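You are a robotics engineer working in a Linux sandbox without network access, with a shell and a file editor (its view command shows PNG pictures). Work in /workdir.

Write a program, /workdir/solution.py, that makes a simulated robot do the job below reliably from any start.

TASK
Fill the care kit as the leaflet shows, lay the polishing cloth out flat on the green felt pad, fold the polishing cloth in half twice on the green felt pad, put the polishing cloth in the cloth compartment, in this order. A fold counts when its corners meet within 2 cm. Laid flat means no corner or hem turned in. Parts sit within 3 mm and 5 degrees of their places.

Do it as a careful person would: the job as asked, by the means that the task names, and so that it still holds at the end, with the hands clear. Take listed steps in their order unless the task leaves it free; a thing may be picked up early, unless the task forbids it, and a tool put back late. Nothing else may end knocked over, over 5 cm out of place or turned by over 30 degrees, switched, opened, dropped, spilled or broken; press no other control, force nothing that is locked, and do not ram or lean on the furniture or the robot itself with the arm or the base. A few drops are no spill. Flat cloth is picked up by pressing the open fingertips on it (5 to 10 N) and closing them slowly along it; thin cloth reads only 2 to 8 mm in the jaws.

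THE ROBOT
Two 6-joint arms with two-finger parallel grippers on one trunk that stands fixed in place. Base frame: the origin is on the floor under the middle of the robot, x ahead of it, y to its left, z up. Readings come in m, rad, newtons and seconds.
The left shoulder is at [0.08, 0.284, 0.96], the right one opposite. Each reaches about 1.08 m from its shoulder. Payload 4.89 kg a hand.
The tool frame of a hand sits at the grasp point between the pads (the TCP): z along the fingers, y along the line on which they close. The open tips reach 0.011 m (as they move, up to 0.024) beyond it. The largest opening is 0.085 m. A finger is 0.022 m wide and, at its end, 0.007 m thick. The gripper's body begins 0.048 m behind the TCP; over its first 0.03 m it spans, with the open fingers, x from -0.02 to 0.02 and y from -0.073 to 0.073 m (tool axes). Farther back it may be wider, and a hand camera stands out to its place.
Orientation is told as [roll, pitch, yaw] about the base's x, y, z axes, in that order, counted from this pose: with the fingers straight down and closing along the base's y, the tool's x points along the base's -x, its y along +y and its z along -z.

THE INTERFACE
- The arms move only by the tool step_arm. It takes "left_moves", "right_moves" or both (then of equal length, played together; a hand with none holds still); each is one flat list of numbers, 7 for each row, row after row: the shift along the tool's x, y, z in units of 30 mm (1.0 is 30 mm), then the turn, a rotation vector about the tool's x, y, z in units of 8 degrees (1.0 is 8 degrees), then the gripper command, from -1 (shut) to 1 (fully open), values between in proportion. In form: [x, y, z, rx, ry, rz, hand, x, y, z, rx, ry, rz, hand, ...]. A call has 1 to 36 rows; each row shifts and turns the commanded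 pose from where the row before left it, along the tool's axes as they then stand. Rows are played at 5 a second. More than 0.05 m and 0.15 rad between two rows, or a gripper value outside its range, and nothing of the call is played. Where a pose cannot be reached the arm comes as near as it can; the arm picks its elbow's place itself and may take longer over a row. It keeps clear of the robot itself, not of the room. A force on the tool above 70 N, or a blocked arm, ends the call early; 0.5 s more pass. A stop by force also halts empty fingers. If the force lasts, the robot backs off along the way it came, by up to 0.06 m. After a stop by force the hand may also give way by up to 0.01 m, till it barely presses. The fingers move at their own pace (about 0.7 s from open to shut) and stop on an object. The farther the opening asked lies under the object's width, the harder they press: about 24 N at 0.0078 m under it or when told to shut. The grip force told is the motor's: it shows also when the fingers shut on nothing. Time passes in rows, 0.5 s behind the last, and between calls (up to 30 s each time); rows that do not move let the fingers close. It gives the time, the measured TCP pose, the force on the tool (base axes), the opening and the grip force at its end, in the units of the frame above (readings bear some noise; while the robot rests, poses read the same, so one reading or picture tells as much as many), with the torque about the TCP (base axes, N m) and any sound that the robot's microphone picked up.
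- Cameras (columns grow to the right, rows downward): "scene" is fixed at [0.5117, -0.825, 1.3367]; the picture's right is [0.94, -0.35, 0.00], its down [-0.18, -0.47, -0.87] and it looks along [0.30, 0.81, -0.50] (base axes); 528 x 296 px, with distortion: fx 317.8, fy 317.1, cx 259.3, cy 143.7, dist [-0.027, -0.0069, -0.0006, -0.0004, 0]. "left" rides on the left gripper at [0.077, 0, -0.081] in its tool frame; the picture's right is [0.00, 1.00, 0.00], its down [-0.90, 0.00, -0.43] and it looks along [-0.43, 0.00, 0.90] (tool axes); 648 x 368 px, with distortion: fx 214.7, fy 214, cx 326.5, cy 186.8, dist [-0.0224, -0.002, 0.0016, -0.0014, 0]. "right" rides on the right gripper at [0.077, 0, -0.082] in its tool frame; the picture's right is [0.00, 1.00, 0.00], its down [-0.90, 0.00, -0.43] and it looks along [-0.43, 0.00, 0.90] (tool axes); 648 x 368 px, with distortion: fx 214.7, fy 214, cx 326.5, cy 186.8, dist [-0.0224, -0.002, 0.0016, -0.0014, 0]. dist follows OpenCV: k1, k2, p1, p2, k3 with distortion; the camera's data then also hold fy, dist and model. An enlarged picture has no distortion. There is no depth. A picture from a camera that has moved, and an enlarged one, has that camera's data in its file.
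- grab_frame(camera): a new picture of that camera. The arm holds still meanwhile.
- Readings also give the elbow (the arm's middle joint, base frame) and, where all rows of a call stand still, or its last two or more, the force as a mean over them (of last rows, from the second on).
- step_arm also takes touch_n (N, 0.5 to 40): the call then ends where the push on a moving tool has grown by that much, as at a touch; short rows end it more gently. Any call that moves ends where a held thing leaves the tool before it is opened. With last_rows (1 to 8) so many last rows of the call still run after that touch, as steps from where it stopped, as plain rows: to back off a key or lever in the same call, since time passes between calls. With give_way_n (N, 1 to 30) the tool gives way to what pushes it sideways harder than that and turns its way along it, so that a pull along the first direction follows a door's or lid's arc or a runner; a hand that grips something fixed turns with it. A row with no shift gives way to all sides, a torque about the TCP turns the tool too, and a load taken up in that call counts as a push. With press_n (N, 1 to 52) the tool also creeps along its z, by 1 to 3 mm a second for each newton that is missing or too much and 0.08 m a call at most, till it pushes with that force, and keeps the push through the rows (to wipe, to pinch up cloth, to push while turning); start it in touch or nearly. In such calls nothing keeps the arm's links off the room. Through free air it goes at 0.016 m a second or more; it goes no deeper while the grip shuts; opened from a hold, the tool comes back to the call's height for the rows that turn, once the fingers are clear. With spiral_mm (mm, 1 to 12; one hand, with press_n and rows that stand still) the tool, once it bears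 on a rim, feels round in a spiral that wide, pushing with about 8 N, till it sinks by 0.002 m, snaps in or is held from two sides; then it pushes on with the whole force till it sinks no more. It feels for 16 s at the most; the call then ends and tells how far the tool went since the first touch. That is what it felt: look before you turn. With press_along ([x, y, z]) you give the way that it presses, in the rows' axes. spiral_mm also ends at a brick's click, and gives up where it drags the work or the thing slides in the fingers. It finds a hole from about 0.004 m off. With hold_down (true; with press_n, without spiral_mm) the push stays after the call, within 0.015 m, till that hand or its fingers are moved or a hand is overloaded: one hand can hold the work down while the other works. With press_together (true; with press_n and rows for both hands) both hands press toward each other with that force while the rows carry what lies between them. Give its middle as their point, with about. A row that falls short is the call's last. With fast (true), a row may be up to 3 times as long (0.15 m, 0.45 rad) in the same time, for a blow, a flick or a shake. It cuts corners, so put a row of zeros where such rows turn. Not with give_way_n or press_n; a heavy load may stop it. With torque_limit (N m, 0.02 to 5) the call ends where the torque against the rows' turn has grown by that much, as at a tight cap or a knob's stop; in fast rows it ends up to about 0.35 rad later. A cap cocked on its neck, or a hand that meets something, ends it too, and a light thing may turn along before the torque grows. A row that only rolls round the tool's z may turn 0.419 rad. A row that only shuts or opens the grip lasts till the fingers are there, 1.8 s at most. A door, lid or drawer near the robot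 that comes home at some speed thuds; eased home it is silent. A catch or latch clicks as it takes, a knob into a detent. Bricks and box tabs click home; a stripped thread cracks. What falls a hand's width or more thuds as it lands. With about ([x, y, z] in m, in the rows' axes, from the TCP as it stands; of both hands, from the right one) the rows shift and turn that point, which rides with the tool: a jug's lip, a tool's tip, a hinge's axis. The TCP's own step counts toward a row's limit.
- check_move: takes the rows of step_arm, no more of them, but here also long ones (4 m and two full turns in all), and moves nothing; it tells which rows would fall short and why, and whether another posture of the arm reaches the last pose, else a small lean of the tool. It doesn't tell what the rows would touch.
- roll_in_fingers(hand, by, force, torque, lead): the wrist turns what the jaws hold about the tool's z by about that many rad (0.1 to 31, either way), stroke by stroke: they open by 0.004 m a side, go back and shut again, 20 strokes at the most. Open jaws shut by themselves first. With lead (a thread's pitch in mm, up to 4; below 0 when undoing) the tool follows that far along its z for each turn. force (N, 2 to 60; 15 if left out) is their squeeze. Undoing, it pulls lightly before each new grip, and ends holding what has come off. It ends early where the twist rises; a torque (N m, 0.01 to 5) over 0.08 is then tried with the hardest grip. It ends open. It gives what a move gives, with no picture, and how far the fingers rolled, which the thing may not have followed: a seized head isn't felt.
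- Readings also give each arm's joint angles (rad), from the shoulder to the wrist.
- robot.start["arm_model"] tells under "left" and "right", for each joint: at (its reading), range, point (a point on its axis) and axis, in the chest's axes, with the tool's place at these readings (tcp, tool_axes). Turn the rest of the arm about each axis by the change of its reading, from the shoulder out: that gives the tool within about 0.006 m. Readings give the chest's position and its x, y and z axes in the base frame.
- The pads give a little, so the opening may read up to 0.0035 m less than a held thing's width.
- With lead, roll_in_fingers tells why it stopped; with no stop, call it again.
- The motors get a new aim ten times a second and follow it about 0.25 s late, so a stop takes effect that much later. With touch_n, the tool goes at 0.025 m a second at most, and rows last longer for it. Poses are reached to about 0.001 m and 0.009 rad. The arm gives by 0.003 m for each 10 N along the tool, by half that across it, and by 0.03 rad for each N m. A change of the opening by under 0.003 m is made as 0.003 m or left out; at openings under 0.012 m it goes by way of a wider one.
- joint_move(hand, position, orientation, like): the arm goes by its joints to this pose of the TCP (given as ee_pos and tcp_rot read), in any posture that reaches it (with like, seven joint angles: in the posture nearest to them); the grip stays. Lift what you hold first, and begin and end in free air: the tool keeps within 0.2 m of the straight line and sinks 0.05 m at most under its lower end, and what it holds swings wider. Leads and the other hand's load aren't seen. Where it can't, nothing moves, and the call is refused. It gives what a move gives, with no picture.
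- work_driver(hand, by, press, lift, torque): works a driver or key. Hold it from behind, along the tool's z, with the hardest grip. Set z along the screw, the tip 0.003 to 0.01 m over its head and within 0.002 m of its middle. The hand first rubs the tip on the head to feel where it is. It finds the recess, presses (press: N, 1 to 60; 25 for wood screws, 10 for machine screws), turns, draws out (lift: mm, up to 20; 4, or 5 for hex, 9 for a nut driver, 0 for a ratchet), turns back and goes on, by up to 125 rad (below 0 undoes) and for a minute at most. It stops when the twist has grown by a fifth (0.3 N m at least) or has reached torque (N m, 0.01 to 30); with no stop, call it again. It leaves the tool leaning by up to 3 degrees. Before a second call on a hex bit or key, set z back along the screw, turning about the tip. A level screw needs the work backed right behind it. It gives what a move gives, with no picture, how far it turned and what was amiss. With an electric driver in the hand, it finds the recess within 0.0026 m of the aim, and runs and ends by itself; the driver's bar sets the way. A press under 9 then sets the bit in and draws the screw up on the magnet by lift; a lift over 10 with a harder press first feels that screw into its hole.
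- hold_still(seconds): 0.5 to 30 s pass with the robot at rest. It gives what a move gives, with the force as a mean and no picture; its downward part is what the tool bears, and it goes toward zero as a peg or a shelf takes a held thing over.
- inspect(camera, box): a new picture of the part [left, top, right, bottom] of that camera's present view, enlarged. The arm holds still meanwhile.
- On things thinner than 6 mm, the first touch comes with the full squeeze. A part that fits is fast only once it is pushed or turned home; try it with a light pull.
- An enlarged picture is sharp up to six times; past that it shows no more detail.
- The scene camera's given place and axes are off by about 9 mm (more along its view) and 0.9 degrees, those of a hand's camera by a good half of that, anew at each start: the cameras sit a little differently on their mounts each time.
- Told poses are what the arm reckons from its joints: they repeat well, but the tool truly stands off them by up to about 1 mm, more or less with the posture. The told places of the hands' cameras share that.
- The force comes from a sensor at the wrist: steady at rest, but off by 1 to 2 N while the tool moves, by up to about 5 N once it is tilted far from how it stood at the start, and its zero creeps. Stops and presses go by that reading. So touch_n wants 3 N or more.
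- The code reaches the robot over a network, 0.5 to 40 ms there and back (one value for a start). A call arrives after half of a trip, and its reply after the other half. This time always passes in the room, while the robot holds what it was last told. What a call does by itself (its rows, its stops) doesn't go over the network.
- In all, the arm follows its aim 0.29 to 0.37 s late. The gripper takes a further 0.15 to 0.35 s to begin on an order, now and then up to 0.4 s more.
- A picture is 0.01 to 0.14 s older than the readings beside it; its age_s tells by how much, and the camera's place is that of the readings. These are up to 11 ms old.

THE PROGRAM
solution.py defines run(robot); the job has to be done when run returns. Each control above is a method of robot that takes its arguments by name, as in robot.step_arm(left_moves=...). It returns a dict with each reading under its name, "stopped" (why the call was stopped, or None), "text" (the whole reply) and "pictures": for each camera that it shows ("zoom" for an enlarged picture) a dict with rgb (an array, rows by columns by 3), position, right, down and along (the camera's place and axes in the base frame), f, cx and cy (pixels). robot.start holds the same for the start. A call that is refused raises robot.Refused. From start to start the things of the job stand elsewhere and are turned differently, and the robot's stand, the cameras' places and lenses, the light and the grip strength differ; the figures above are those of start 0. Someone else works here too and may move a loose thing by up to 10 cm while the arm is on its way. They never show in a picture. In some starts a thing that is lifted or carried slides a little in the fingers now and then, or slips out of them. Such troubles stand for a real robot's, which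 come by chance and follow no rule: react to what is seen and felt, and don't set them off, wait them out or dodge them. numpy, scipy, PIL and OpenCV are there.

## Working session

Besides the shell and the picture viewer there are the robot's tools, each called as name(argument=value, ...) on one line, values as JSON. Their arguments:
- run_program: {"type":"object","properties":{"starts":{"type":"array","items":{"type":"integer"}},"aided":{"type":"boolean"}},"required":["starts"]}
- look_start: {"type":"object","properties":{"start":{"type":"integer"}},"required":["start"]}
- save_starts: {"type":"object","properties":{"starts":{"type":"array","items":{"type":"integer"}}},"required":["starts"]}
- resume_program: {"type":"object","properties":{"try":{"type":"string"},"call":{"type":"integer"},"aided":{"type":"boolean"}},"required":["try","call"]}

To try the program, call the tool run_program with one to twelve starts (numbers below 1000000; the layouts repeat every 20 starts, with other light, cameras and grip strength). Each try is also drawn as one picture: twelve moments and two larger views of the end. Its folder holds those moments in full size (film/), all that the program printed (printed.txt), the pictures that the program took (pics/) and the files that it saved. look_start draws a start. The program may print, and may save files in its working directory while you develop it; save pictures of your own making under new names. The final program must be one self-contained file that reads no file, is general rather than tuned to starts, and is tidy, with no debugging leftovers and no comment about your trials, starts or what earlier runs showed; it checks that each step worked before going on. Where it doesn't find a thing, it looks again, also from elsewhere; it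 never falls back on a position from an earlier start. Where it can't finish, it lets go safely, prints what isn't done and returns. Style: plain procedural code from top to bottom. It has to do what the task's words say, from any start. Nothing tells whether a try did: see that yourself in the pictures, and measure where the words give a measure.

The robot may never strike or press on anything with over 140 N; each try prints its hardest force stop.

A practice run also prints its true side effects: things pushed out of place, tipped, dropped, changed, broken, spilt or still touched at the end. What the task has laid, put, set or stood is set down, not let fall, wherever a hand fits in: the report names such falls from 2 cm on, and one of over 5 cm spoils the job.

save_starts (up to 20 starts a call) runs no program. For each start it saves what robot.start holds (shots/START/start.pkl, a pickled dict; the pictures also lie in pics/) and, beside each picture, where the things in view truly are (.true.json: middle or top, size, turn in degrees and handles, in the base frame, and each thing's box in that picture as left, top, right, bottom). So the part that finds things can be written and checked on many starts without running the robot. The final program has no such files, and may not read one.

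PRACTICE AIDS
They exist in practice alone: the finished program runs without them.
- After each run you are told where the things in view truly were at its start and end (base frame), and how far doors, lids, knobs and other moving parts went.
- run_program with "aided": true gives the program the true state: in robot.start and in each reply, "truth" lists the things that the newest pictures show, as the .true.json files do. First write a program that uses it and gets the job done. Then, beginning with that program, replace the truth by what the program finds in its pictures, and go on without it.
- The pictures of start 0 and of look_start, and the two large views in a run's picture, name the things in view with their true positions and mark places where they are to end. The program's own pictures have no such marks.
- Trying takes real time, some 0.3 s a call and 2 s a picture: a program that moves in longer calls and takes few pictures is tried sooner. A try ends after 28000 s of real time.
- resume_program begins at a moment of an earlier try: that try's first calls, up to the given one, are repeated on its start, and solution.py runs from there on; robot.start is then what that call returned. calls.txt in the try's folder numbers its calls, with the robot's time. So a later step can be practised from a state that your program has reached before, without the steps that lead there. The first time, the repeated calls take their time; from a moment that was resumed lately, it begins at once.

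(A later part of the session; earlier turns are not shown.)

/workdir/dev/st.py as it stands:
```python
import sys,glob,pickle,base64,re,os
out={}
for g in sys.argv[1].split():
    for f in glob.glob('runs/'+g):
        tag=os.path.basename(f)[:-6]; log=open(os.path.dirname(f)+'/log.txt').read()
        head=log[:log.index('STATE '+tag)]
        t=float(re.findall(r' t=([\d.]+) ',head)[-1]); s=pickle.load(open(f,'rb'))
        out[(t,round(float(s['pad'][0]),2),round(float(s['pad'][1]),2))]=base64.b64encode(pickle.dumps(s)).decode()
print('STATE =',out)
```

```bash
cd /workdir && cat src/50_spread.py
```

```text
# ---------------------------------------------------------------- laying the cloth out

SIDE = 0.294
CELL = 0.001
SNAG_FORCE = 6


def pad_top():
    return S["table"] + PAD_SIZE[2]


def cloth_points(pic, centre, half, z):
    """The cloth on the bench, as points a millimetre apart at the height z; none if it is not there."""
    plan = plan_view(without([pic], [tray_points(0.004)] + packed_shapes()), "cloth", centre, half, [z], CELL)
    cells = grid(centre, half, z, CELL)
    labels, _ = ndimage.label(ndimage.binary_closing((plan > 0.5) & (cells[..., 0] > S["edge"] + 0.002)))
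    sizes = np.bincount(labels.ravel())
    sizes[0] = 0
    return cells[(sizes > max(0.4 * sizes.max(), 0.003 / CELL ** 2))[labels]]


def area(points):
    return len(points) * CELL ** 2


def farthest(points, way):
    return points[(points @ way).argmax()]


def leftward(way):
    return np.cross(UP, way)


def corners_of(points):
    """The cloth's corners, anticlockwise from the far left one, and the width of the bluntest."""
    skew = wrap(np.radians(cv2.minAreaRect(points[:, :2].astype(np.float32) * 1000)[2]), QUARTER)
    corners, blunt = [], 0.0
    for k in range(4):
        way = heading(skew + (k + 0.5) * QUARTER)
        corners.append(farthest(points, way))
        blunt = max(blunt, np.ptp(points[(points - corners[-1]) @ way > -0.005] @ leftward(way)))
    return np.array(corners), blunt


def look_down(hand, spot, height, size):
    """An enlarged picture of a place from straight above it, with the fingers shut."""
    move(hand, reachable(hand, vec(spot[0] + 0.1 * (0.3 - height), spot[1], S["table"] + height)), step=0.048, width=0)
    return look(hand, spot, size)


def sight_cloth():
    """The cloth, wherever it lies on the bench."""
    for x, y in ((-0.05, 0.28), (-0.05, 0.0), (0.0, 0.5)):
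        move("left", view_pose("left", S["pad"], x, y, 0.27), step=0.048, width=0)
        points = cloth_points(look("left"), here("left")[:3], 0.5, S["table"] + 0.01)
        if len(points):
            return points
    raise Stuck("the cloth was not found")


def holds_cloth(hand):
    return 0.0007 < opening(hand) < 0.009


def grasp_tip(heap):
    """Take the raised corner of the heap by its faces, with the left hand."""
    outward, pitch = heading(np.radians(-139)), np.radians(38)
    near = farthest(heap, outward) - 0.04 * outward
    close = cloth_points(look_down("left", near, 0.14, 0.2), near, 0.12, S["table"] + 0.009)
    if not len(close):
        return False
    tip = farthest(close, outward)
    yaw = bearing(heap.mean(0) - tip) + 0.1
    spot = at_height(tip, S["table"] + 0.011 * np.sin(pitch) + 0.002) + 0.011 * heading(yaw)
    q = pose(spot, yaw, pitch * heading(yaw)[:2])
    back = shifted(q, -0.04 * heading(yaw) + 0.005 * UP)
    move("left", shifted(back, 0.06 * UP), back, width=0.028)
    move("left", q, step=0.01)
    set_grip(["left"], 0)
    return holds_cloth("left")


def corner_pose(spot, yaw, slant):
    """The left hand's pose with a corner in it; the slant lets the cloth's diagonal hang straight."""
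    return reachable("left", spot, yaw, -slant * heading(yaw)[:2])


def hang_before_edge(y, yaw):
    """Lift the held cloth clear and let it down before the table's edge."""
    x, low, high, start = S["edge"], S["table"] + 0.025, S["table"] + 0.38, here("left")
    lifted = 0.9 * at_height(start, S["table"] + 0.13) + 0.1 * vec(x, y, high)
    move("left", reachable("left", lifted, start[3], start[4:] / 2),
         pose(vec(x + 0.1, (start[1] + y) / 2, high), (start[3] + yaw) / 2),
         corner_pose(vec(x - 0.12, y, high), yaw, 0.8), corner_pose(vec(x - 0.12, y, low + 0.125), yaw, 0.8), step=0.035)
    move("left", corner_pose(vec(x - 0.035, y, low), yaw, 0.8), step=0.02)


def drag(way):
    """Draw the held cloth along a way. Where it catches on the table's edge, lift it free and go on."""
    for slope in (0.7, 1.0, 1.3, 1.5):
        if move("left", *way, step=0.005, touch_n=SNAG_FORCE) or not touched():
            break
        q = here("left")
        span = max(q[0] - S["edge"], 0.03)
        freeing = [shifted(q, vec(span * np.cos(a) - span, 0, span * np.sin(a))) for a in (0.5 * slope, slope)]
        move("left", shifted(q, vec(-0.012, 0, 0.005)), *freeing, step=0.02)
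        move("left", shifted(freeing[1], 0.02 * vec(np.cos(slope), 0, np.sin(slope))), step=0.005, touch_n=SNAG_FORCE)
        move("left", freeing[0], shifted(q, vec(-0.012, 0, 0)), step=0.02)
        way = [p for p in way if apart(p, way[-1]) < apart(q, way[-1])]
    return holds_cloth("left") and apart(here("left"), way[-1]) < 0.012


def wing_spans(axis):
    """How far the held cloth reaches to the right and to the left of the line along which it was drawn."""
    points = cloth_points(look("right"), S["pad"][:3] + (0, 0.08, 0), 0.36, pad_top())
    aside = (points - here("left")[:3]) @ leftward(heading(axis))
    return -aside.min(initial=0), aside.max(initial=0)


def draw_onto_pad(yaw):
    """Draw the held cloth over the table's edge, which opens it, and swing it round square onto the pad."""
    arc = [placed(S["pad"], vec(0.118, -0.118, PAD_SIZE[2] + 0.012))]
    for k in range(8):
        arc.insert(0, at_height(arc[0] - 0.036 * heading((k - 7.5) * np.pi / 32 - 0.87), S["table"] + 0.02))
    hang_before_edge(arc[0][1], yaw)
    straight = [corner_pose(vec(S["edge"] + 0.12, *arc[0][1:]), yaw, 0.8), corner_pose(arc[0], yaw, 0.5)]
    if not drag(straight) or min(wing_spans(0)) < 0.155:
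        return False
    swing = [corner_pose(arc[k], yaw - k * np.pi / 32, 0.5 - 0.05 * k) for k in range(1, 9)]
    return drag(swing)


def let_go(hands, width=0.03):
    set_grip(hands, width)
    follow({hand: [shifted(here(hand), 0.08 * UP - 0.015 * tool_axes(here(hand))[:, 2])] for hand in hands}, 0.03)


def lay_corner_down():
    q, ahead = here("left"), heading(-QUARTER / 2)
    low = shifted(q, 0.008 * ahead + (pad_top() + 0.008 - q[2]) * UP)
    way = [low, shifted(low, 0.016 * ahead + 0.005 * UP), shifted(low, 0.03 * ahead + 0.006 * UP),
           shifted(low, 0.02 * ahead + 0.08 * UP)]
    follow({"left": [reachable("left", p[:3], p[3], p[4:]) for p in way]}, 0.008, widths=[0, 0.032, 0.032, 0.032])
    stroke(q[:3] - 0.014 * ahead, 0.015 * ahead)


def stroke(spot, shift):
    """Press the shut fingertips on the cloth and slide it along with them."""
    hand = "left" if spot[1] > S["pad"][1] or spot[0] > S["pad"][0] else "right"
    if hand == "right":
        move("left", pose(vec(S["edge"] + 0.1, S["pad"][1] + 0.2, S["table"] + 0.28)), step=0.048)
    q = reachable(hand, at_height(spot, pad_top()) + shift + 0.02 * UP)
    q = shifted(q, -shift - 0.02 * UP)
    move(hand, reachable(hand, q[:3] + 0.1 * UP), shifted(q, 0.015 * UP), width=0)
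    move(hand, shifted(q, -0.008 * UP), step=0.004, touch_n=3)
    q = shifted(here(hand), -0.0015 * UP)
    move(hand, q, shifted(q, shift), step=0.006)
    move(hand, shifted(q, shift + 0.01 * UP), reachable(hand, q[:3] + shift + 0.1 * UP))
    if hand == "right":
        watch_pad()


def squared(corners):
    """Where the corners of the smooth cloth belong if its longer diagonal stays as it lies."""
    k = int(apart(corners[1], corners[3]) > apart(corners[0], corners[2]))
    middle, out = (corners[k] + corners[k + 2]) / 2, unit(corners[k] - corners[k + 2])
    return np.array([middle + SIDE / np.sqrt(2) * turn((j - k) * QUARTER) @ out for j in range(4)])


def on_pad(points, margin):
    return np.abs((points - S["pad"][:3]) @ turn(S["pad"][3]))[:, :2].max() < PAD_SIZE[0] / 2 + margin


def smoothed_corners():
    """Stroke the pleats out of the cloth. Returns its corners if it then lies flat on the pad, else None."""
    for strokes_left in (3, 2, 1, 0):
        points = cloth_points(look_down("left", S["pad"][:3], 0.3, 0.5), S["pad"][:3], 0.26, pad_top() + 0.001)
        if area(points) < 0.75 * SIDE ** 2:
            return None
        corners, blunt = corners_of(points)
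        lacks = squared(corners) - corners
        slack = np.linalg.norm(lacks, axis=1)
        if slack.max() < (0.006 if strokes_left > 1 else 0.01):
            return corners if blunt < 0.022 and area(points) > 0.93 * SIDE ** 2 and on_pad(corners, 0.015) else None
        for k in np.flatnonzero(slack > 0.005) if strokes_left else ():
            stroke(corners[k] + 0.03 * unit(points.mean(0) - corners[k]), lacks[k] + 0.002 * unit(lacks[k]))
    return None


def watch_pad():
    """Put the right hand where its camera sees the pad and the left arm has room."""
    move("right", pose(vec(S["edge"] + 0.02, S["pad"][1] - 0.22, S["table"] + 0.28), 0, (0, 0.35)), step=0.048, width=0)


def spread_cloth():
    watch_pad()
    if not grasp_tip(sight_cloth()):
        raise Stuck("no corner")
    for attempt in range(6):
        if draw_onto_pad(QUARTER if attempt % 2 else 0.2 - QUARTER):
            break
    lay_corner_down()
    return smoothed_corners()
```

```bash
cd /workdir && cat src/60_fold.py; cat mk.sh; cat dev/dbg.py; cat dev/r_kit.py dev/r_cloth.py dev/r_stow.tpl
```

```text
# ---------------------------------------------------------------- folding the cloth and putting it away

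PINCH_WIDTH = 0.033
OVERHANG = 0.027
HEM_PITCH = 1.1
NOSE_PITCH = 0.85
TOE_IN = {"left": 0.1, "right": -0.4}


def pinch_pose(hand, spot, yaw, lean):
    """The pose for a pinch of flat cloth; it leans only in the plane of the pads, as far as reach demands."""
    while True:
        q = pose(spot + 0.011 * abs(np.sin(lean)) * UP + 0.02 * lean * heading(yaw), yaw, lean * heading(yaw)[:2])
        outward = np.sign((spot - S["base"][hand]) @ heading(yaw))
        if stretch(hand, shifted(q, 0.01 * UP)) < LONGEST_STRETCH + 0.005 or abs(lean) > 0.6:
            return q
        lean += 0.03 * outward


def pinch(poses):
    """Press the open fingertips on the flat cloth, shut them slowly and lift it a little.

    Returns whether each hand has a clean, thin ridge; if not, the cloth is put down again.
    """
    follow({hand: [reachable(hand, q[:3] + 0.07 * UP, q[3], q[4:]), shifted(q, 0.01 * UP)]
            for hand, q in poses.items()}, widths=[PINCH_WIDTH] * 2)
    pressed = {}
    for hand, q in poses.items():
        move(hand, shifted(q, 0.004 * UP), shifted(q, -0.01 * UP), step=0.004, touch_n=3)
        pressed[hand] = shifted(q, (here(hand)[2] - q[2] - 0.0033) * UP)
    follow({hand: [q] * 8 for hand, q in pressed.items()}, widths=[*np.linspace(PINCH_WIDTH, 0, 7), 0])
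    log('   pinched', [opening(hand) for hand in poses])
    if all(0.0007 < opening(hand) < 0.004 for hand in poses):
        follow({hand: [shifted(q, 0.025 * UP)] for hand, q in pressed.items()}, 0.012)
        if all(holds_cloth(hand) for hand in poses):
            return True
    follow({hand: [shifted(q, 0.008 * UP)] for hand, q in pressed.items()}, 0.012)
    let_go(list(poses))
    return False


def strip_middle():
    """The y of the folded cloth's middle: on the pad, and where both arms reach it."""
    return np.clip(0.13, S["pad"][1] - 0.075, S["pad"][1] + 0.075)


def far_hem(spots, along):
    """From the left hand as it stands: where the strip's far end is, in line with each of these spots."""
    centre = np.mean(spots, 0)
    points = cloth_points(look("left", centre, 0.2), centre, 0.12, pad_top() + 0.002)
    in_line = [points[np.abs((points - spot) @ leftward(along)) < 0.01] - spot for spot in spots]
    return np.array([spot + along * ((line @ along).max() if len(line) else 0) for spot, line in zip(spots, in_line)])


def pinch_middles(corners, aside):
    """Pinch the middles of the cloth's far and near hems."""
    poses = {}
    for hand, left, right, side, lean in (("left", corners[0], corners[3], -1, 0.0), ("right", corners[1], corners[2], 1, 0.1)):
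        hem = unit(right - left)
        spot = left + (max(apart(left, right) / 2, SIDE / 2 - 0.001) + aside) * hem + side * 0.015 * leftward(hem)
        poses[hand] = pinch_pose(hand, at_height(spot, pad_top()), bearing(leftward(hem)), lean)
    return pinch(poses)


def fold_once():
    """Lift the pinched cloth so that it hangs double, and lay it down on the pad as a strip.

    The strip is then drawn toward the robot till its end juts out over the table's edge.
    """
    start = {hand: here(hand) for hand in HANDS}
    span, skew = apart(start["left"], start["right"]), bearing(start["left"] - start["right"])
    first = at_height(start["left"] + start["right"], 2 * pad_top()) / 2

    def carry(way, step):
        follow({hand: [reachable(hand, middle + side * span * heading(angle), start[hand][3] + angle - skew,
                                 start[hand][4:]) for middle, angle in way]
                for hand, side in (("left", 0.5), ("right", -0.5))}, step)

    last, left = vec(S["pad"][0] - 0.025, strip_middle() - 0.074, pad_top()), vec(0, 1, 0)
    carry([(first + 0.08 * UP, skew), (first + 0.15 * UP, skew), (last + 0.17 * left + 0.17 * UP, 0)], 0.02)
    carry([(last + behind * left + height * UP, 0)
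           for behind, height in ((0.17, 0.135), (0.14, 0.125), (0.08, 0.08), (0, 0.012))], 0.015)
    last = vec(S["edge"] - 0.003 + span / 2, last[1], pad_top() + 0.012)
    for _ in range(3):
        if not all(holds_cloth(hand) for hand in HANDS):
            break
        carry([(last, 0.025)], 0.012)
        end = far_hem([at_height(here("left"), pad_top()) + (0.02, 0.105, 0)], vec(1, 0, 0))[0]
        lack = OVERHANG - SIDE + end[0] - S["edge"]
        log('   lack', round(lack, 4))
        if -0.005 < lack < 0.003:
            break
        last[0] -= np.clip(lack if lack > 0 else lack - 0.008, -0.03, 0.03)
    held = all(holds_cloth(hand) for hand in HANDS)
    let_go(HANDS)
    return held


def sight_folded(height, size, thickness):
    """The folded cloth's points, its corners, and the way from its near end to its far end."""
    park("right")
    spot = vec(S["pad"][0] - 0.03, strip_middle(), S["table"])
    points = cloth_points(look_down("left", spot, height, size), spot, 0.24, pad_top() + thickness)
    if not len(points):
        return points, np.zeros((4, 3)), vec(1, 0, 0)
    corners = corners_of(points)[0] * (1, 1, 0) + pad_top() * UP
    return points, corners, unit(corners[0] + corners[3] - corners[1] - corners[2])


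def is_neat(points, along, length, width):
    """Whether the cloth fills a rectangle that is no larger than this."""
    sides = (np.ptp(points @ along), np.ptp(points @ leftward(along))) if len(points) else (0, 0)
    log('   neat', r3(sides), round(area(points) / (sides[0] * sides[1] + 1e-9), 3))
    return 0.8 * length < sides[0] < length and 0.75 * width < sides[1] < width and area(points) > 0.8 * np.prod(sides)


def hem_pose(hand, tip, along, pitch):
    """A hand's pose on a hem that runs across a direction. It is pitched forward as far as reach demands."""
    while True:
        tilt = Rotation.from_rotvec(-pitch * leftward(along)) * Rotation.from_rotvec(-TOE_IN[hand] * along)
        q = pose_of(tip, tilt.as_matrix() @ tool_axes(pose(tip, bearing(along) - np.sign(TOE_IN[hand]) * QUARTER)))
        if stretch(hand, q) < LONGEST_STRETCH or pitch > 0.7:
            return q
        pitch += 0.02


def follow_hem(way, along, step, widths=None):
    """Move both hands; each entry of the way holds their fingertips' places and their pitch."""
    return follow({hand: [hem_pose(hand, tips[k], along, pitch) for tips, pitch in way]
                   for k, hand in enumerate(HANDS)}, step, widths)


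def grasp_hem(near, along):
    """Take the strip's drooping end by its faces; the lower fingers swing it up before the jaws shut."""
    def jaws(gap, ahead, height):
        lower = near + ahead * along + height * UP
        return lower + gap / 2 * (np.cos(HEM_PITCH) * along + np.sin(HEM_PITCH) * UP), HEM_PITCH

    aside = np.outer((1, -1), leftward(along))
    way_in = [(near + 0.1 * aside + 0.18 * UP, 0.4), (near + 0.02 * aside - 0.04 * along + 0.08 * UP, 0.9),
              jaws(0.056, -0.045, -0.03), jaws(0.056, -0.02, -0.03), jaws(0.056, 0.005, -0.03)]
    closing = [(0.056, 0.005, -0.024), (0.05, 0.005, -0.018), (0.044, 0.004, -0.012), (0.038, 0.002, -0.006),
               (0.032, 0, -0.001), (0.024, 0, 0.001), (0.016, -0.001, 0.002), (0.008, -0.002, 0.003)] + [(0, 0, 0.006)] * 3
    if follow_hem(way_in, along, 0.035, [0.056] * 5):
        follow_hem([jaws(*stage) for stage in closing], along, 0.02, [stage[0] for stage in closing])
        log('   hem', [opening(h) for h in HANDS])
        if all(0.0007 < opening(hand) < 0.005 for hand in HANDS):
            return True
    follow_hem(way_in[::-1], along, 0.035, [0.056] * 5)
    return False


def fold_again(corners, along):
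    """Turn the end of the strip that juts out over onto its other end."""
    far_left, near_left, near_right, far_right = corners
    near = np.array([near_left - 0.022 * leftward(along), near_right + 0.026 * leftward(along)])
    near -= np.outer(near[:, 0] - S["edge"] + 0.009, along) / along[0]
    far = far_left - np.outer((0.022, 0.022 + apart(*near)), unit(far_left - far_right))
    bite = SIDE - np.linalg.norm(far - near, axis=1)
    log('   bite', r3(bite))
    if bite.min() < 0.004 or not grasp_hem(near, along):
        return False
    log('   grasp', r3(near[0], 3), r3(far[0], 3), raw())

    def arch(end, stations):
        middle, half = (near + end) / 2, (end - near) / 2
        follow_hem([(middle - share * np.cos(a) * half + (0.019 + share * np.linalg.norm(half[0]) * np.sin(a)) * UP, pitch)
                    for a, share, pitch in stations], along, 0.02)

    arch(far - np.outer(bite + 0.026, along),
         ((0.4, 1, 0.9), (0.8, 1, 0.6), (1.2, 0.98, 0.3), (1.57, 0.97, 0), (1.95, 0.96, -0.15)))
    end = far_hem(far, along) - np.outer(bite + 0.013, along)
    arch(end, ((2.35, 0.96, -0.2), (2.75, 0.97, -0.1), (np.pi, 1, 0)))
    held = all(opening(hand) > 0.0007 for hand in HANDS)
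    follow_hem([(end + ahead * along + height * UP, 0) for ahead, height in ((0.012, 0.019), (0.03, 0.016), (0.03, 0.046))],
               along, 0.005, [0.03] * 3)
    follow_hem([(end + 0.04 * np.outer((1, -1), leftward(along)) + 0.13 * UP, 0)], along, 0.04)
    return held


def fold_cloth(corners):
    """Fold the flat cloth twice. Returns the points and the direction of a neat packet, or None."""
    for aside in (0, -0.003, 0.003, 0):
        if pinch_middles(corners, aside):
            break
        watch_pad()
        corners = smoothed_corners()
        if corners is None:
            return None
    else:
        return None
    fold_once()
    for _ in range(3):
        strip, corners, along = sight_folded(0.26, 0.44, 0.002)
        if not is_neat(strip, along, 0.3, 0.175):
            return None
        if fold_again(corners, along):
            break
    packet, _, along = sight_folded(0.22, 0.36, 0.005)
    return (packet, along) if is_neat(packet, along, 0.175, 0.175) else None


def grasp_nose(points, along):
    """Take the folded cloth by the middle of its last fold, with a bite that holds all its layers."""
    across, width = leftward(along), 0.03
    middle = ((points @ across).max() + (points @ across).min()) / 2
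    nose = at_height(farthest(points[np.abs(points @ across - middle) < 0.001], -along), pad_top())
    q = pose(nose + 0.026 * along + 0.0167 * UP, bearing(along) - QUARTER, NOSE_PITCH * along[:2])
    before = shifted(q, -0.025 * along)
    move("right", shifted(before, 0.12 * UP - 0.02 * along), shifted(before, 0.01 * UP), before, width=width)
    move("right", q, step=0.005)
    follow({"right": [shifted(q, k * (0.01 * along - 0.004 * UP)) for k in (0.25, 0.5, 0.75, 1, 1, 1)]},
           widths=width * vec(0.75, 0.5, 0.25, 0, 0, 0))
    log('   nose', opening("right"))
    if 0.0015 < opening("right") < 0.014:
        return True
    let_go(["right"], width)
    return False


def draw_into_compartment():
    """Swing the held cloth round and draw it over the tray's wall like a sledge, so that its layers stay as they lie."""
    ahead = heading(wrap(S["tray"][3], np.pi))
    left, floor = leftward(ahead), placed(S["tray"], COMPARTMENT)
    radius, first = (floor - here("right")[:3]) @ ahead, (here("right")[:3] - floor) @ left

    def at(x, y, height, pitch, swing=QUARTER):
        forward = turn(swing) @ ahead
        return reachable("right", floor + x * ahead + y * left + height * UP, bearing(forward) - QUARTER, pitch * forward[:2])

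    arc = [at(-radius * np.cos(a), first - radius * np.sin(a), 0.052, NOSE_PITCH - 0.08 * a, a)
           for a in np.linspace(0.05, QUARTER, 7)]
    move("right", *arc, at(0, 0, 0.05, 0.6), at(0, -0.035, 0.036, 0.48), at(0, -0.052, 0.018, 0.4), step=0.014)
    q = shifted(here("right"), 0.005 * left)
    follow({"right": [q, q, shifted(q, 0.03 * UP - 0.012 * left), shifted(q, 0.1 * UP - 0.02 * left)]}, 0.015, [0.022] * 4)
#!/bin/bash
cd /workdir; cat src/*.py dev/dbg.py > solution.py; [ -n "$2" ] && python3 dev/st.py "$2" >> solution.py; cat dev/$1.py >> solution.py; python3 -m py_compile solution.py

# ---- dev helpers
import pickle, time, sys, traceback
D = dict(n=0, calls=0, truth={}, t0=time.time())
def log(*a):
    with open('log.txt', 'a') as f: print(*a, file=f)
def r3(v, k=4): return np.round(np.array(v, float), k).tolist()
def who():
    return '/'.join([f.name for f in traceback.extract_stack()[:-2] if f.name not in ('follow', 'move', '<module>', 'run', 'look', 'call', 'wrapped', '<lambda>', '<listcomp>','<dictcomp>') and f.filename == who.__code__.co_filename][-2:])
class Spy:
    def __init__(s, robot): s.r = robot; s.start = robot.start; s.Refused = robot.Refused
    def __getattr__(s, name):
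        def call(**kw):
            r = getattr(s.r, name)(**kw); D['calls'] += 1
            D['truth'].update({t['name']: t for t in r.get('truth') or []})
            if name in ('grab_frame', 'inspect'):
                pic = dict(list(r['pictures'].values())[0]); h = kw['camera']; pic.update(hand=h, truth=r.get('truth'))
                if h in HANDS: pic.update(q=here(h), width=opening(h))
                pic['S'] = {k: v for k, v in S.items() if k not in ('robot', 'now') and not callable(v)}
                D['n'] += 1; D['last'] = r.get('truth'); tag = f"{D['n']:03d}_{who().split('/')[-1]}"
                pickle.dump(pic, open(tag + '.pkl', 'wb')); log(f"#{D['calls']} PIC {tag} {h}")
            else:
                old = S['now']; S['now'] = r
                for h in HANDS:
                    if h + '_moves' in kw or kw.get('hand') == h:
                        extra = [l[:160] for l in r['text'].split('\n') if not l.startswith(('chest', 'left joints', 'right joints', 'left_', 'right_', 't:', 'stopped'))]
                        log(f"#{D['calls']} t={r['t']:.1f} {who()} {h[0]} q={r3(here(h))} F={r[h+'_wrist_force']} w={r[h+'_width']}", (r['stopped'] or '')[:90], extra or '')
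                S['now'] = old
            return r
        return call
def keep(tag): pickle.dump({k: v for k, v in S.items() if k not in ('robot', 'now') and not callable(v)}, open(f'{tag}.state', 'wb')); log('STATE', tag, D['calls'])
def hook(name, after):
    f = globals()[name]
    def wrapped(*a, **k):
        out = f(*a, **k)
        try: after(out, *a, **k)
        except Exception as e: log('hook', name, repr(e))
        return out
    globals()[name] = wrapped
def seen(name): return {t['name']: t for t in D.get('last') or []}.get(name)
hook('fit_part', lambda o, pic, n, pl: log('   fit', n, r3(o[0]), round(o[1], 2), 'err', seen(n) and r3((o[0][:2] - seen(n)['centre'][:2]) * 1000, 1), seen(n) and seen(n)['centre']))
hook('tray_unmoved', lambda o, *a: log('   tray', o, r3(S['tray']), [(t['name'], t.get('centre'), t.get('yaw')) for t in D.get('last') or [] if 'tray' in t['name'] or (t['name'] in PARTS and t['name'] not in S['loose'] and t['name'] not in S['packed'])]))
hook('spot_parts', lambda o, *a: log('   spot', {n: round(apart(p, D['truth'][n]['centre']) * 1000) if n in D['truth'] else r3(p) for n, p in S['loose'].items()}))
hook('plan_grasp', lambda o, *a: log('   plan', o and {k: round(float(v), 3) for k, v in o.items()}))
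hook('survey', lambda o: (log('   survey', {k: r3(S[k]) for k in ('pad', 'tray', 'edge', 'table')}, {h: r3(S['mount'][h] * 1000, 1) for h in HANDS}), keep('survey')))
def spy(tag, at=None, size=0.5):
    pic = D.get('scene')
    if pic is None: pic = D['scene'] = dict(position=vec(0.5117,-0.825,1.3367), right=vec(.94,-.35,0), down=vec(-.18,-.47,-.87), along=vec(.3,.81,-.5))
    at = vec(S['pad'][0]-0.12, S['pad'][1]-0.03, 0.76) if at is None else at
    d = at - pic['position']; z = d @ pic['along']; u = 318*(d@pic['right'])/z+259; v = 317*(d@pic['down'])/z+144; s = 318*size/z/2
    r = S['robot'].r.inspect(camera='scene', box=[int(max(0,u-s*1.4)), int(max(0,v-s*0.8)), int(min(528,u+s*1.4)), int(min(296,v+s*0.8))]); D['calls'] += 1; D['n'] += 1
    pickle.dump(dict(rgb=r['pictures']['zoom']['rgb'][::-1,::-1]), open(f"{D['n']:03d}_spy_{tag}.pkl", 'wb'))
    t = {t['name']: t for t in r.get('truth') or []}.get('polishing cloth'); log(f"#{D['calls']} SPY", tag, t and (t['own_corners'], t['top_z'], t['lies_open']))
def cl():
    t = seen('polishing cloth'); return t and (t['own_corners'], t['top_z'], t['lies_open'])
hook('cloth_points', lambda o, *a: cl() and log('   cloth', cl(), gaps(seen('polishing cloth'))))
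def resume(robot, state):
    import base64
    now = robot.start if 'left_ee_pos' in robot.start else robot.step_arm(left_moves=[0]*6+[-1])
    key = min(state, key=lambda k: abs(k[0] + 1 - now['t'])); log('resume', key, now['t'])
    S.clear(); S.update(pickle.loads(base64.b64decode(state[key]))); S['robot'] = Spy(robot); S['now'] = now
    for h in HANDS: S['grip'][h] = 0 if opening(h) < 0.01 else opening(h)
def quick(robot):
    begin(Spy(robot)); T = {t['name']: t for t in robot.start['truth']}; p = T['green felt pad']['top']
    S.update(pad=vec(p[0], p[1], 0.74, 0), table=0.74, edge=p[0] - 0.2, tray=vec(p[0] + 0.067, p[1] - 0.385, 0.74, 0), packed=[], loose={}, pockets=POCKETS, end=-0.6)
    c = T['cork block']['centre']; D['seed'] = int(robot.start['pictures']['scene']['rgb'].sum()) % 100000
def peek(cam='scene', box=(100, 90, 300, 210), tag=None):
    r = S['robot'].r.inspect(camera=cam, box=list(box)); D['calls'] += 1
    if tag: D['n'] += 1; pickle.dump(dict(rgb=r['pictures']['zoom']['rgb'][::-1,::-1]), open(f"{D['n']:03d}_spy_{tag}.pkl", 'wb'))
    return {t['name']: t for t in r.get('truth') or []}.get('polishing cloth')
def gaps(t):
    c = np.array(t['own_corners']); d = np.linalg.norm(c[:, None] - c, axis=-1) * 1000
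    return sorted(np.round(d[np.triu_indices(4, 1)]).astype(int).tolist())
def order():
    c = np.array(seen('polishing cloth')['own_corners']); m = c.mean(0)
    S['order'] = [int(np.argmax((c - m) @ heading((k + 0.5) * QUARTER))) for k in range(4)]
def signed(t=None, skew=0.0):
    """NL-FL, NR-FR, FR-FL in strip axes (along, across), mm"""
    t = t or seen('polishing cloth'); c = np.array(t['own_corners'])[S['order']] @ turn(skew) * 1000
    return dict(far=r3(c[0] - c[3], 0), near=r3(c[1] - c[2], 0), flap=r3(((c[1] + c[2]) - (c[0] + c[3])) / 2, 0), gaps=gaps(t), top=t['top_z'], open=t['lies_open'])
def spy_pinch():
    for h, i, j in (('left', 0, 3), ('right', 1, 2)):
        t = peek() if h == 'left' else t
        if t:
            d = np.linalg.norm((np.array(t['own_corners'])[S['order']] - here(h)[:3])[:, :2], axis=1) * 1000
            print('   pinch', h, 'top', round(d[i]), 'bottom', round(d[j]), 'w', opening(h))
hook('wing_spans', lambda o, *a: log('   spans', r3(o, 3)))
hook('corners_of', lambda o, p: log('   corners', r3(o[0][:, :2], 3), 'blunt', round(o[1], 3), 'area', round(area(p) / SIDE ** 2, 3)))
def raw(t=None):
    t = t or peek(); return t and np.round(np.array(t['own_corners'])[S['order']] * 1000).astype(int).tolist()
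def short(t=None):
    d = signed(t); return [[int(v) for v in d[k]] for k in ('far', 'near', 'flap')] + ['max', max(d['gaps']) if max(d['gaps']) < 200 else d['gaps'][1]]
def side(tag, at, size=0.1):
    pic = look('left', at, size)
def kit_report():
    L = [l.rstrip() for l in open('log.txt')]
    for l in L:
        if ('stopped' in l and 'as was asked' not in l) or ('stopped' in l and 'pick_part' in l) or l.startswith('   !'): print(l[:60], l[l.find(' w='):][:70] if ' w=' in l else l[60:160])
    print('overviews', sum('PIC' in l and 'overview' in l for l in L) // 2, 'picks', sum(l.startswith('   fit') for l in L), 'spirals', sum('seat_part' in l and 'felt' in l for l in L))
def _held(o, name, grasp):
    t = seen(name)
    if t:
        e = (vec(*t['centre']) - held_place(name, grasp)[:3] - PARTS[name]['height'] / 2 * UP) * 1000
        log('   held', name, r3(e, 1), t.get('yaw'))
        if np.abs(e).max() > 3: log('   ! held', name, r3(e, 1))
_seat = seat_part
def seat_part(name, grasp):
    _held(None, name, grasp); ok = _seat(name, grasp)
    if not ok: log('   ! seat failed', name)
    return ok
def run(robot):
    begin(Spy(robot))
    try:
        survey(); fill_kit()
    finally:
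        kit_report(); print(len(S['packed']), S['now']['t'], round(time.time()-D['t0']))
def cloth_job(c):
    for aside in (0, -0.003, 0.003):
        if pinch_middles(c, aside): break
        print('pinch failed'); watch_pad(); c = smoothed_corners()
    print('fold1', fold_once())
    s, c, along = sight_folded(0.26, 0.44, 0.002); keep('strip'); print(short(), is_neat(s, along, 0.3, 0.175))
    if not fold_again(c, along): return print('fold2 failed')
    p, c, along = sight_folded(0.22, 0.36, 0.005); keep('packet'); print(short(), is_neat(p, along, 0.175, 0.175)); park('left')
    if not grasp_side(p, along): return print('side failed')
    draw_into_compartment(); look_down('right', placed(S['tray'], COMPARTMENT), 0.2, 0.3); print(short(), r3(np.mean(raw(seen('polishing cloth')), 0) - 1000 * placed(S['tray'], COMPARTMENT), 0))
def run(robot):
    begin(Spy(robot)); survey()
    c = spread_cloth(); order(); keep('flat'); print(cl()[1:], gaps(seen('polishing cloth')))
    if c is not None: cloth_job(c)
    print([l.strip() for l in open('log.txt') if l.startswith(('   pinched', '   lack', '   neat', '   hem', '   bite', '   side'))])
    print(S['now']['t'], round(time.time() - D['t0']))
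def grasp_nose(points, along, width, pitch, start, push, down):
    across = leftward(along)
    middle = ((points @ across).max() + (points @ across).min()) / 2
    nose = at_height(farthest(points[np.abs(points @ across - middle) < 0.001], -along), pad_top())
    z = (width / 2 + 0.0072) * np.sin(pitch)
    q = pose(nose + start * along + z * UP, bearing(along) - QUARTER, pitch * along[:2])
    before = shifted(q, -0.025 * along)
    move("right", shifted(before, 0.12 * UP - 0.02 * along), shifted(before, 0.01 * UP), before, width=width)
    move("right", q, step=0.005); side('a', AT, 0.2)
    follow({"right": [shifted(q, k * (push * along - down * UP)) for k in (0.25, 0.5, 0.75, 1, 1, 1)]},
           widths=width * vec(0.75, 0.5, 0.25, 0, 0, 0))
    return True
def run(robot):
    global AT
    resume(robot, STATE)
    p, c, along = sight_folded(0.22, 0.36, 0.005)
    move('left', pose(vec(c[1][0] + 0.05, c[1][1] + 0.08, 0.83), -1.57, (0, -1.1)))
    AT = c[1] + vec(0.06, 0, 0.02)
    grasp_nose(p, along, PARAMS)
    side('a', AT, 0.2); print('w', opening('right'), S['now']['right_wrist_force'], short())
    q = here('right')
    move('right', shifted(q, 0.043 * UP), shifted(q, 0.043 * UP - 0.02 * along), step=0.014); side('a', AT, 0.2); print(short(), opening('right'))
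```

```bash
cd /workdir; cat dev/off.py dev/k2.py dev/mp.py dev/lg.sh; ls runs | tail -20
```

```text
import sys,glob,pickle,os
for f in sorted(glob.glob('/workdir/src/*.py')): exec(compile(open(f).read(),f,'exec'))
np.set_printoptions(precision=4,suppress=True,linewidth=200)
S["grey"]={}; S["mount"]={h:np.zeros(6) for h in HANDS}
def L(d,n):
    p=pickle.load(open(f'{d}/{n}.pkl','rb')); return prepared(p,p['hand'],p['q'],p['width'])
def TR(d):
    s=int(d.split('start')[1])%20; import json; T={}
    for f in glob.glob(f'/workdir/shots/{s}/pics/*.true.json'): T.update({t['name']:t for t in json.load(open(f))['things']})
    for f in glob.glob(d+'/p_*.pkl'): T.update({t['name']:t for t in pickle.load(open(f,'rb'))['truth'] or []})
    return T
def show(ims,cols,W=None,out='v/a.png'):
    ims=[np.clip(i,0,255).astype(np.uint8) for i in ims]; ims=[i if i.ndim==3 else np.dstack([i]*3) for i in ims]
    W=W or 1400//cols; H=int(W*ims[0].shape[0]/ims[0].shape[1]); ims=[cv2.resize(i,(W,H),interpolation=cv2.INTER_AREA) for i in ims]
    while len(ims)%cols: ims.append(ims[0]*0)
    cv2.imwrite(out,np.vstack([np.hstack(ims[i:i+cols]) for i in range(0,len(ims),cols)])[...,::-1])
def tv(pic,c,half,z,cell=0.001,image=None):
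    return np.ascontiguousarray(sample(pic,pic['rgb'] if image is None else image,grid(c,half,z,cell))[::-1,::-1])
DS=sorted(glob.glob('runs/03[23]_start*'))
def LS(f):
    f=glob.glob('runs/'+f+'*.pkl')[0]; p=pickle.load(open(f,'rb')); S.update(p['S']); o=prepared(p,p['hand'],p['q'],p['width']); o['T']={t['name']:t for t in p.get('truth') or []}; return o
exec(open('dev/off.py').read())
def load(f):
    pic=LS(f); T=pic['T']
    name=[n for n in PARTS if n not in S['packed'] and n not in S['loose']][0]
    hp=vec(*T[name]['centre'],pic['q'][3]); hp[2]-=PARTS[name]['height']/2
    return without([pic],packed_shapes()+[part_points(name,hp,0.006)]+loose_shapes())[0],name,T
def draw(pic,place,model):
    im=(pic['rgb']*(0.5+0.5*pic['free'][...,None])).astype(np.uint8).copy()
    for image,points,normals,least in model(pic,place):
        w=placed(place,points); off,fall=snap(pic,image,w,normals@turn(place[3]).T,0.005)
        for p,o,f in zip(project(pic,w),off,fall):
            if np.abs(p).max()<3000: cv2.circle(im,tuple(int(v) for v in p),2,(0,0,255) if f<least else (0,255,0) if abs(o)<0.0012 else (255,0,0),-1)
    return im[::-1,::-1]
if __name__=='__main__':
    ims=[]
    for f in sorted(glob.glob('runs/061_start64/*pack_part.pkl')):
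        pic,name,T=load(f[5:-4]); print(name,T['care kit tray']['centre'],T['care kit tray']['yaw'],T.get('wax tin',{}).get('centre'),S['tray'])
        if name in('wax brush','black wax stick','red wax stick','oil bottle'): ims.append(draw(pic,S['tray'],tray_model))
    show(ims,2,750)
import cv2,numpy as np,sys,glob,pickle
# usage: mp.py cols width glob...   (pkl pictures, turned upright)
cols=int(sys.argv[1]); W=int(sys.argv[2]); ims=[]
for g in sys.argv[3:]:
    for f in sorted(glob.glob('runs/'+g+'.pkl')):
        im=np.ascontiguousarray(pickle.load(open(f,'rb'))['rgb'][::-1,::-1,::-1]); h,w=im.shape[:2]
        im=cv2.resize(im,(W,int(W*368/648)),interpolation=cv2.INTER_AREA); cv2.putText(im,f[5:-4].replace('_start',' '),(3,12),0,0.4,(255,0,255)); ims.append(im)
while len(ims)%cols: ims.append(ims[0]*0)
cv2.imwrite('v/a.png',np.vstack([np.hstack(ims[i:i+cols]) for i in range(0,len(ims),cols)]))
sed -e 's/pack_part\///; s/seat_part\/seat_part/seat/; s/q=\[//; s/stopped in row [0-9]* ([a-z]* hand): //; s/the force on the tool changed by as much as was asked.*/TOUCH/' | cut -c1-${1:-135}
053_start48
054_start41
055_start41
056_start41
057_start41
058_start41
059_start41
060_start41
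061_start60
061_start61
061_start62
061_start63
061_start64
061_start65
061_start66
061_start67
061_start68
061_start69
061_start70
061_start71
```

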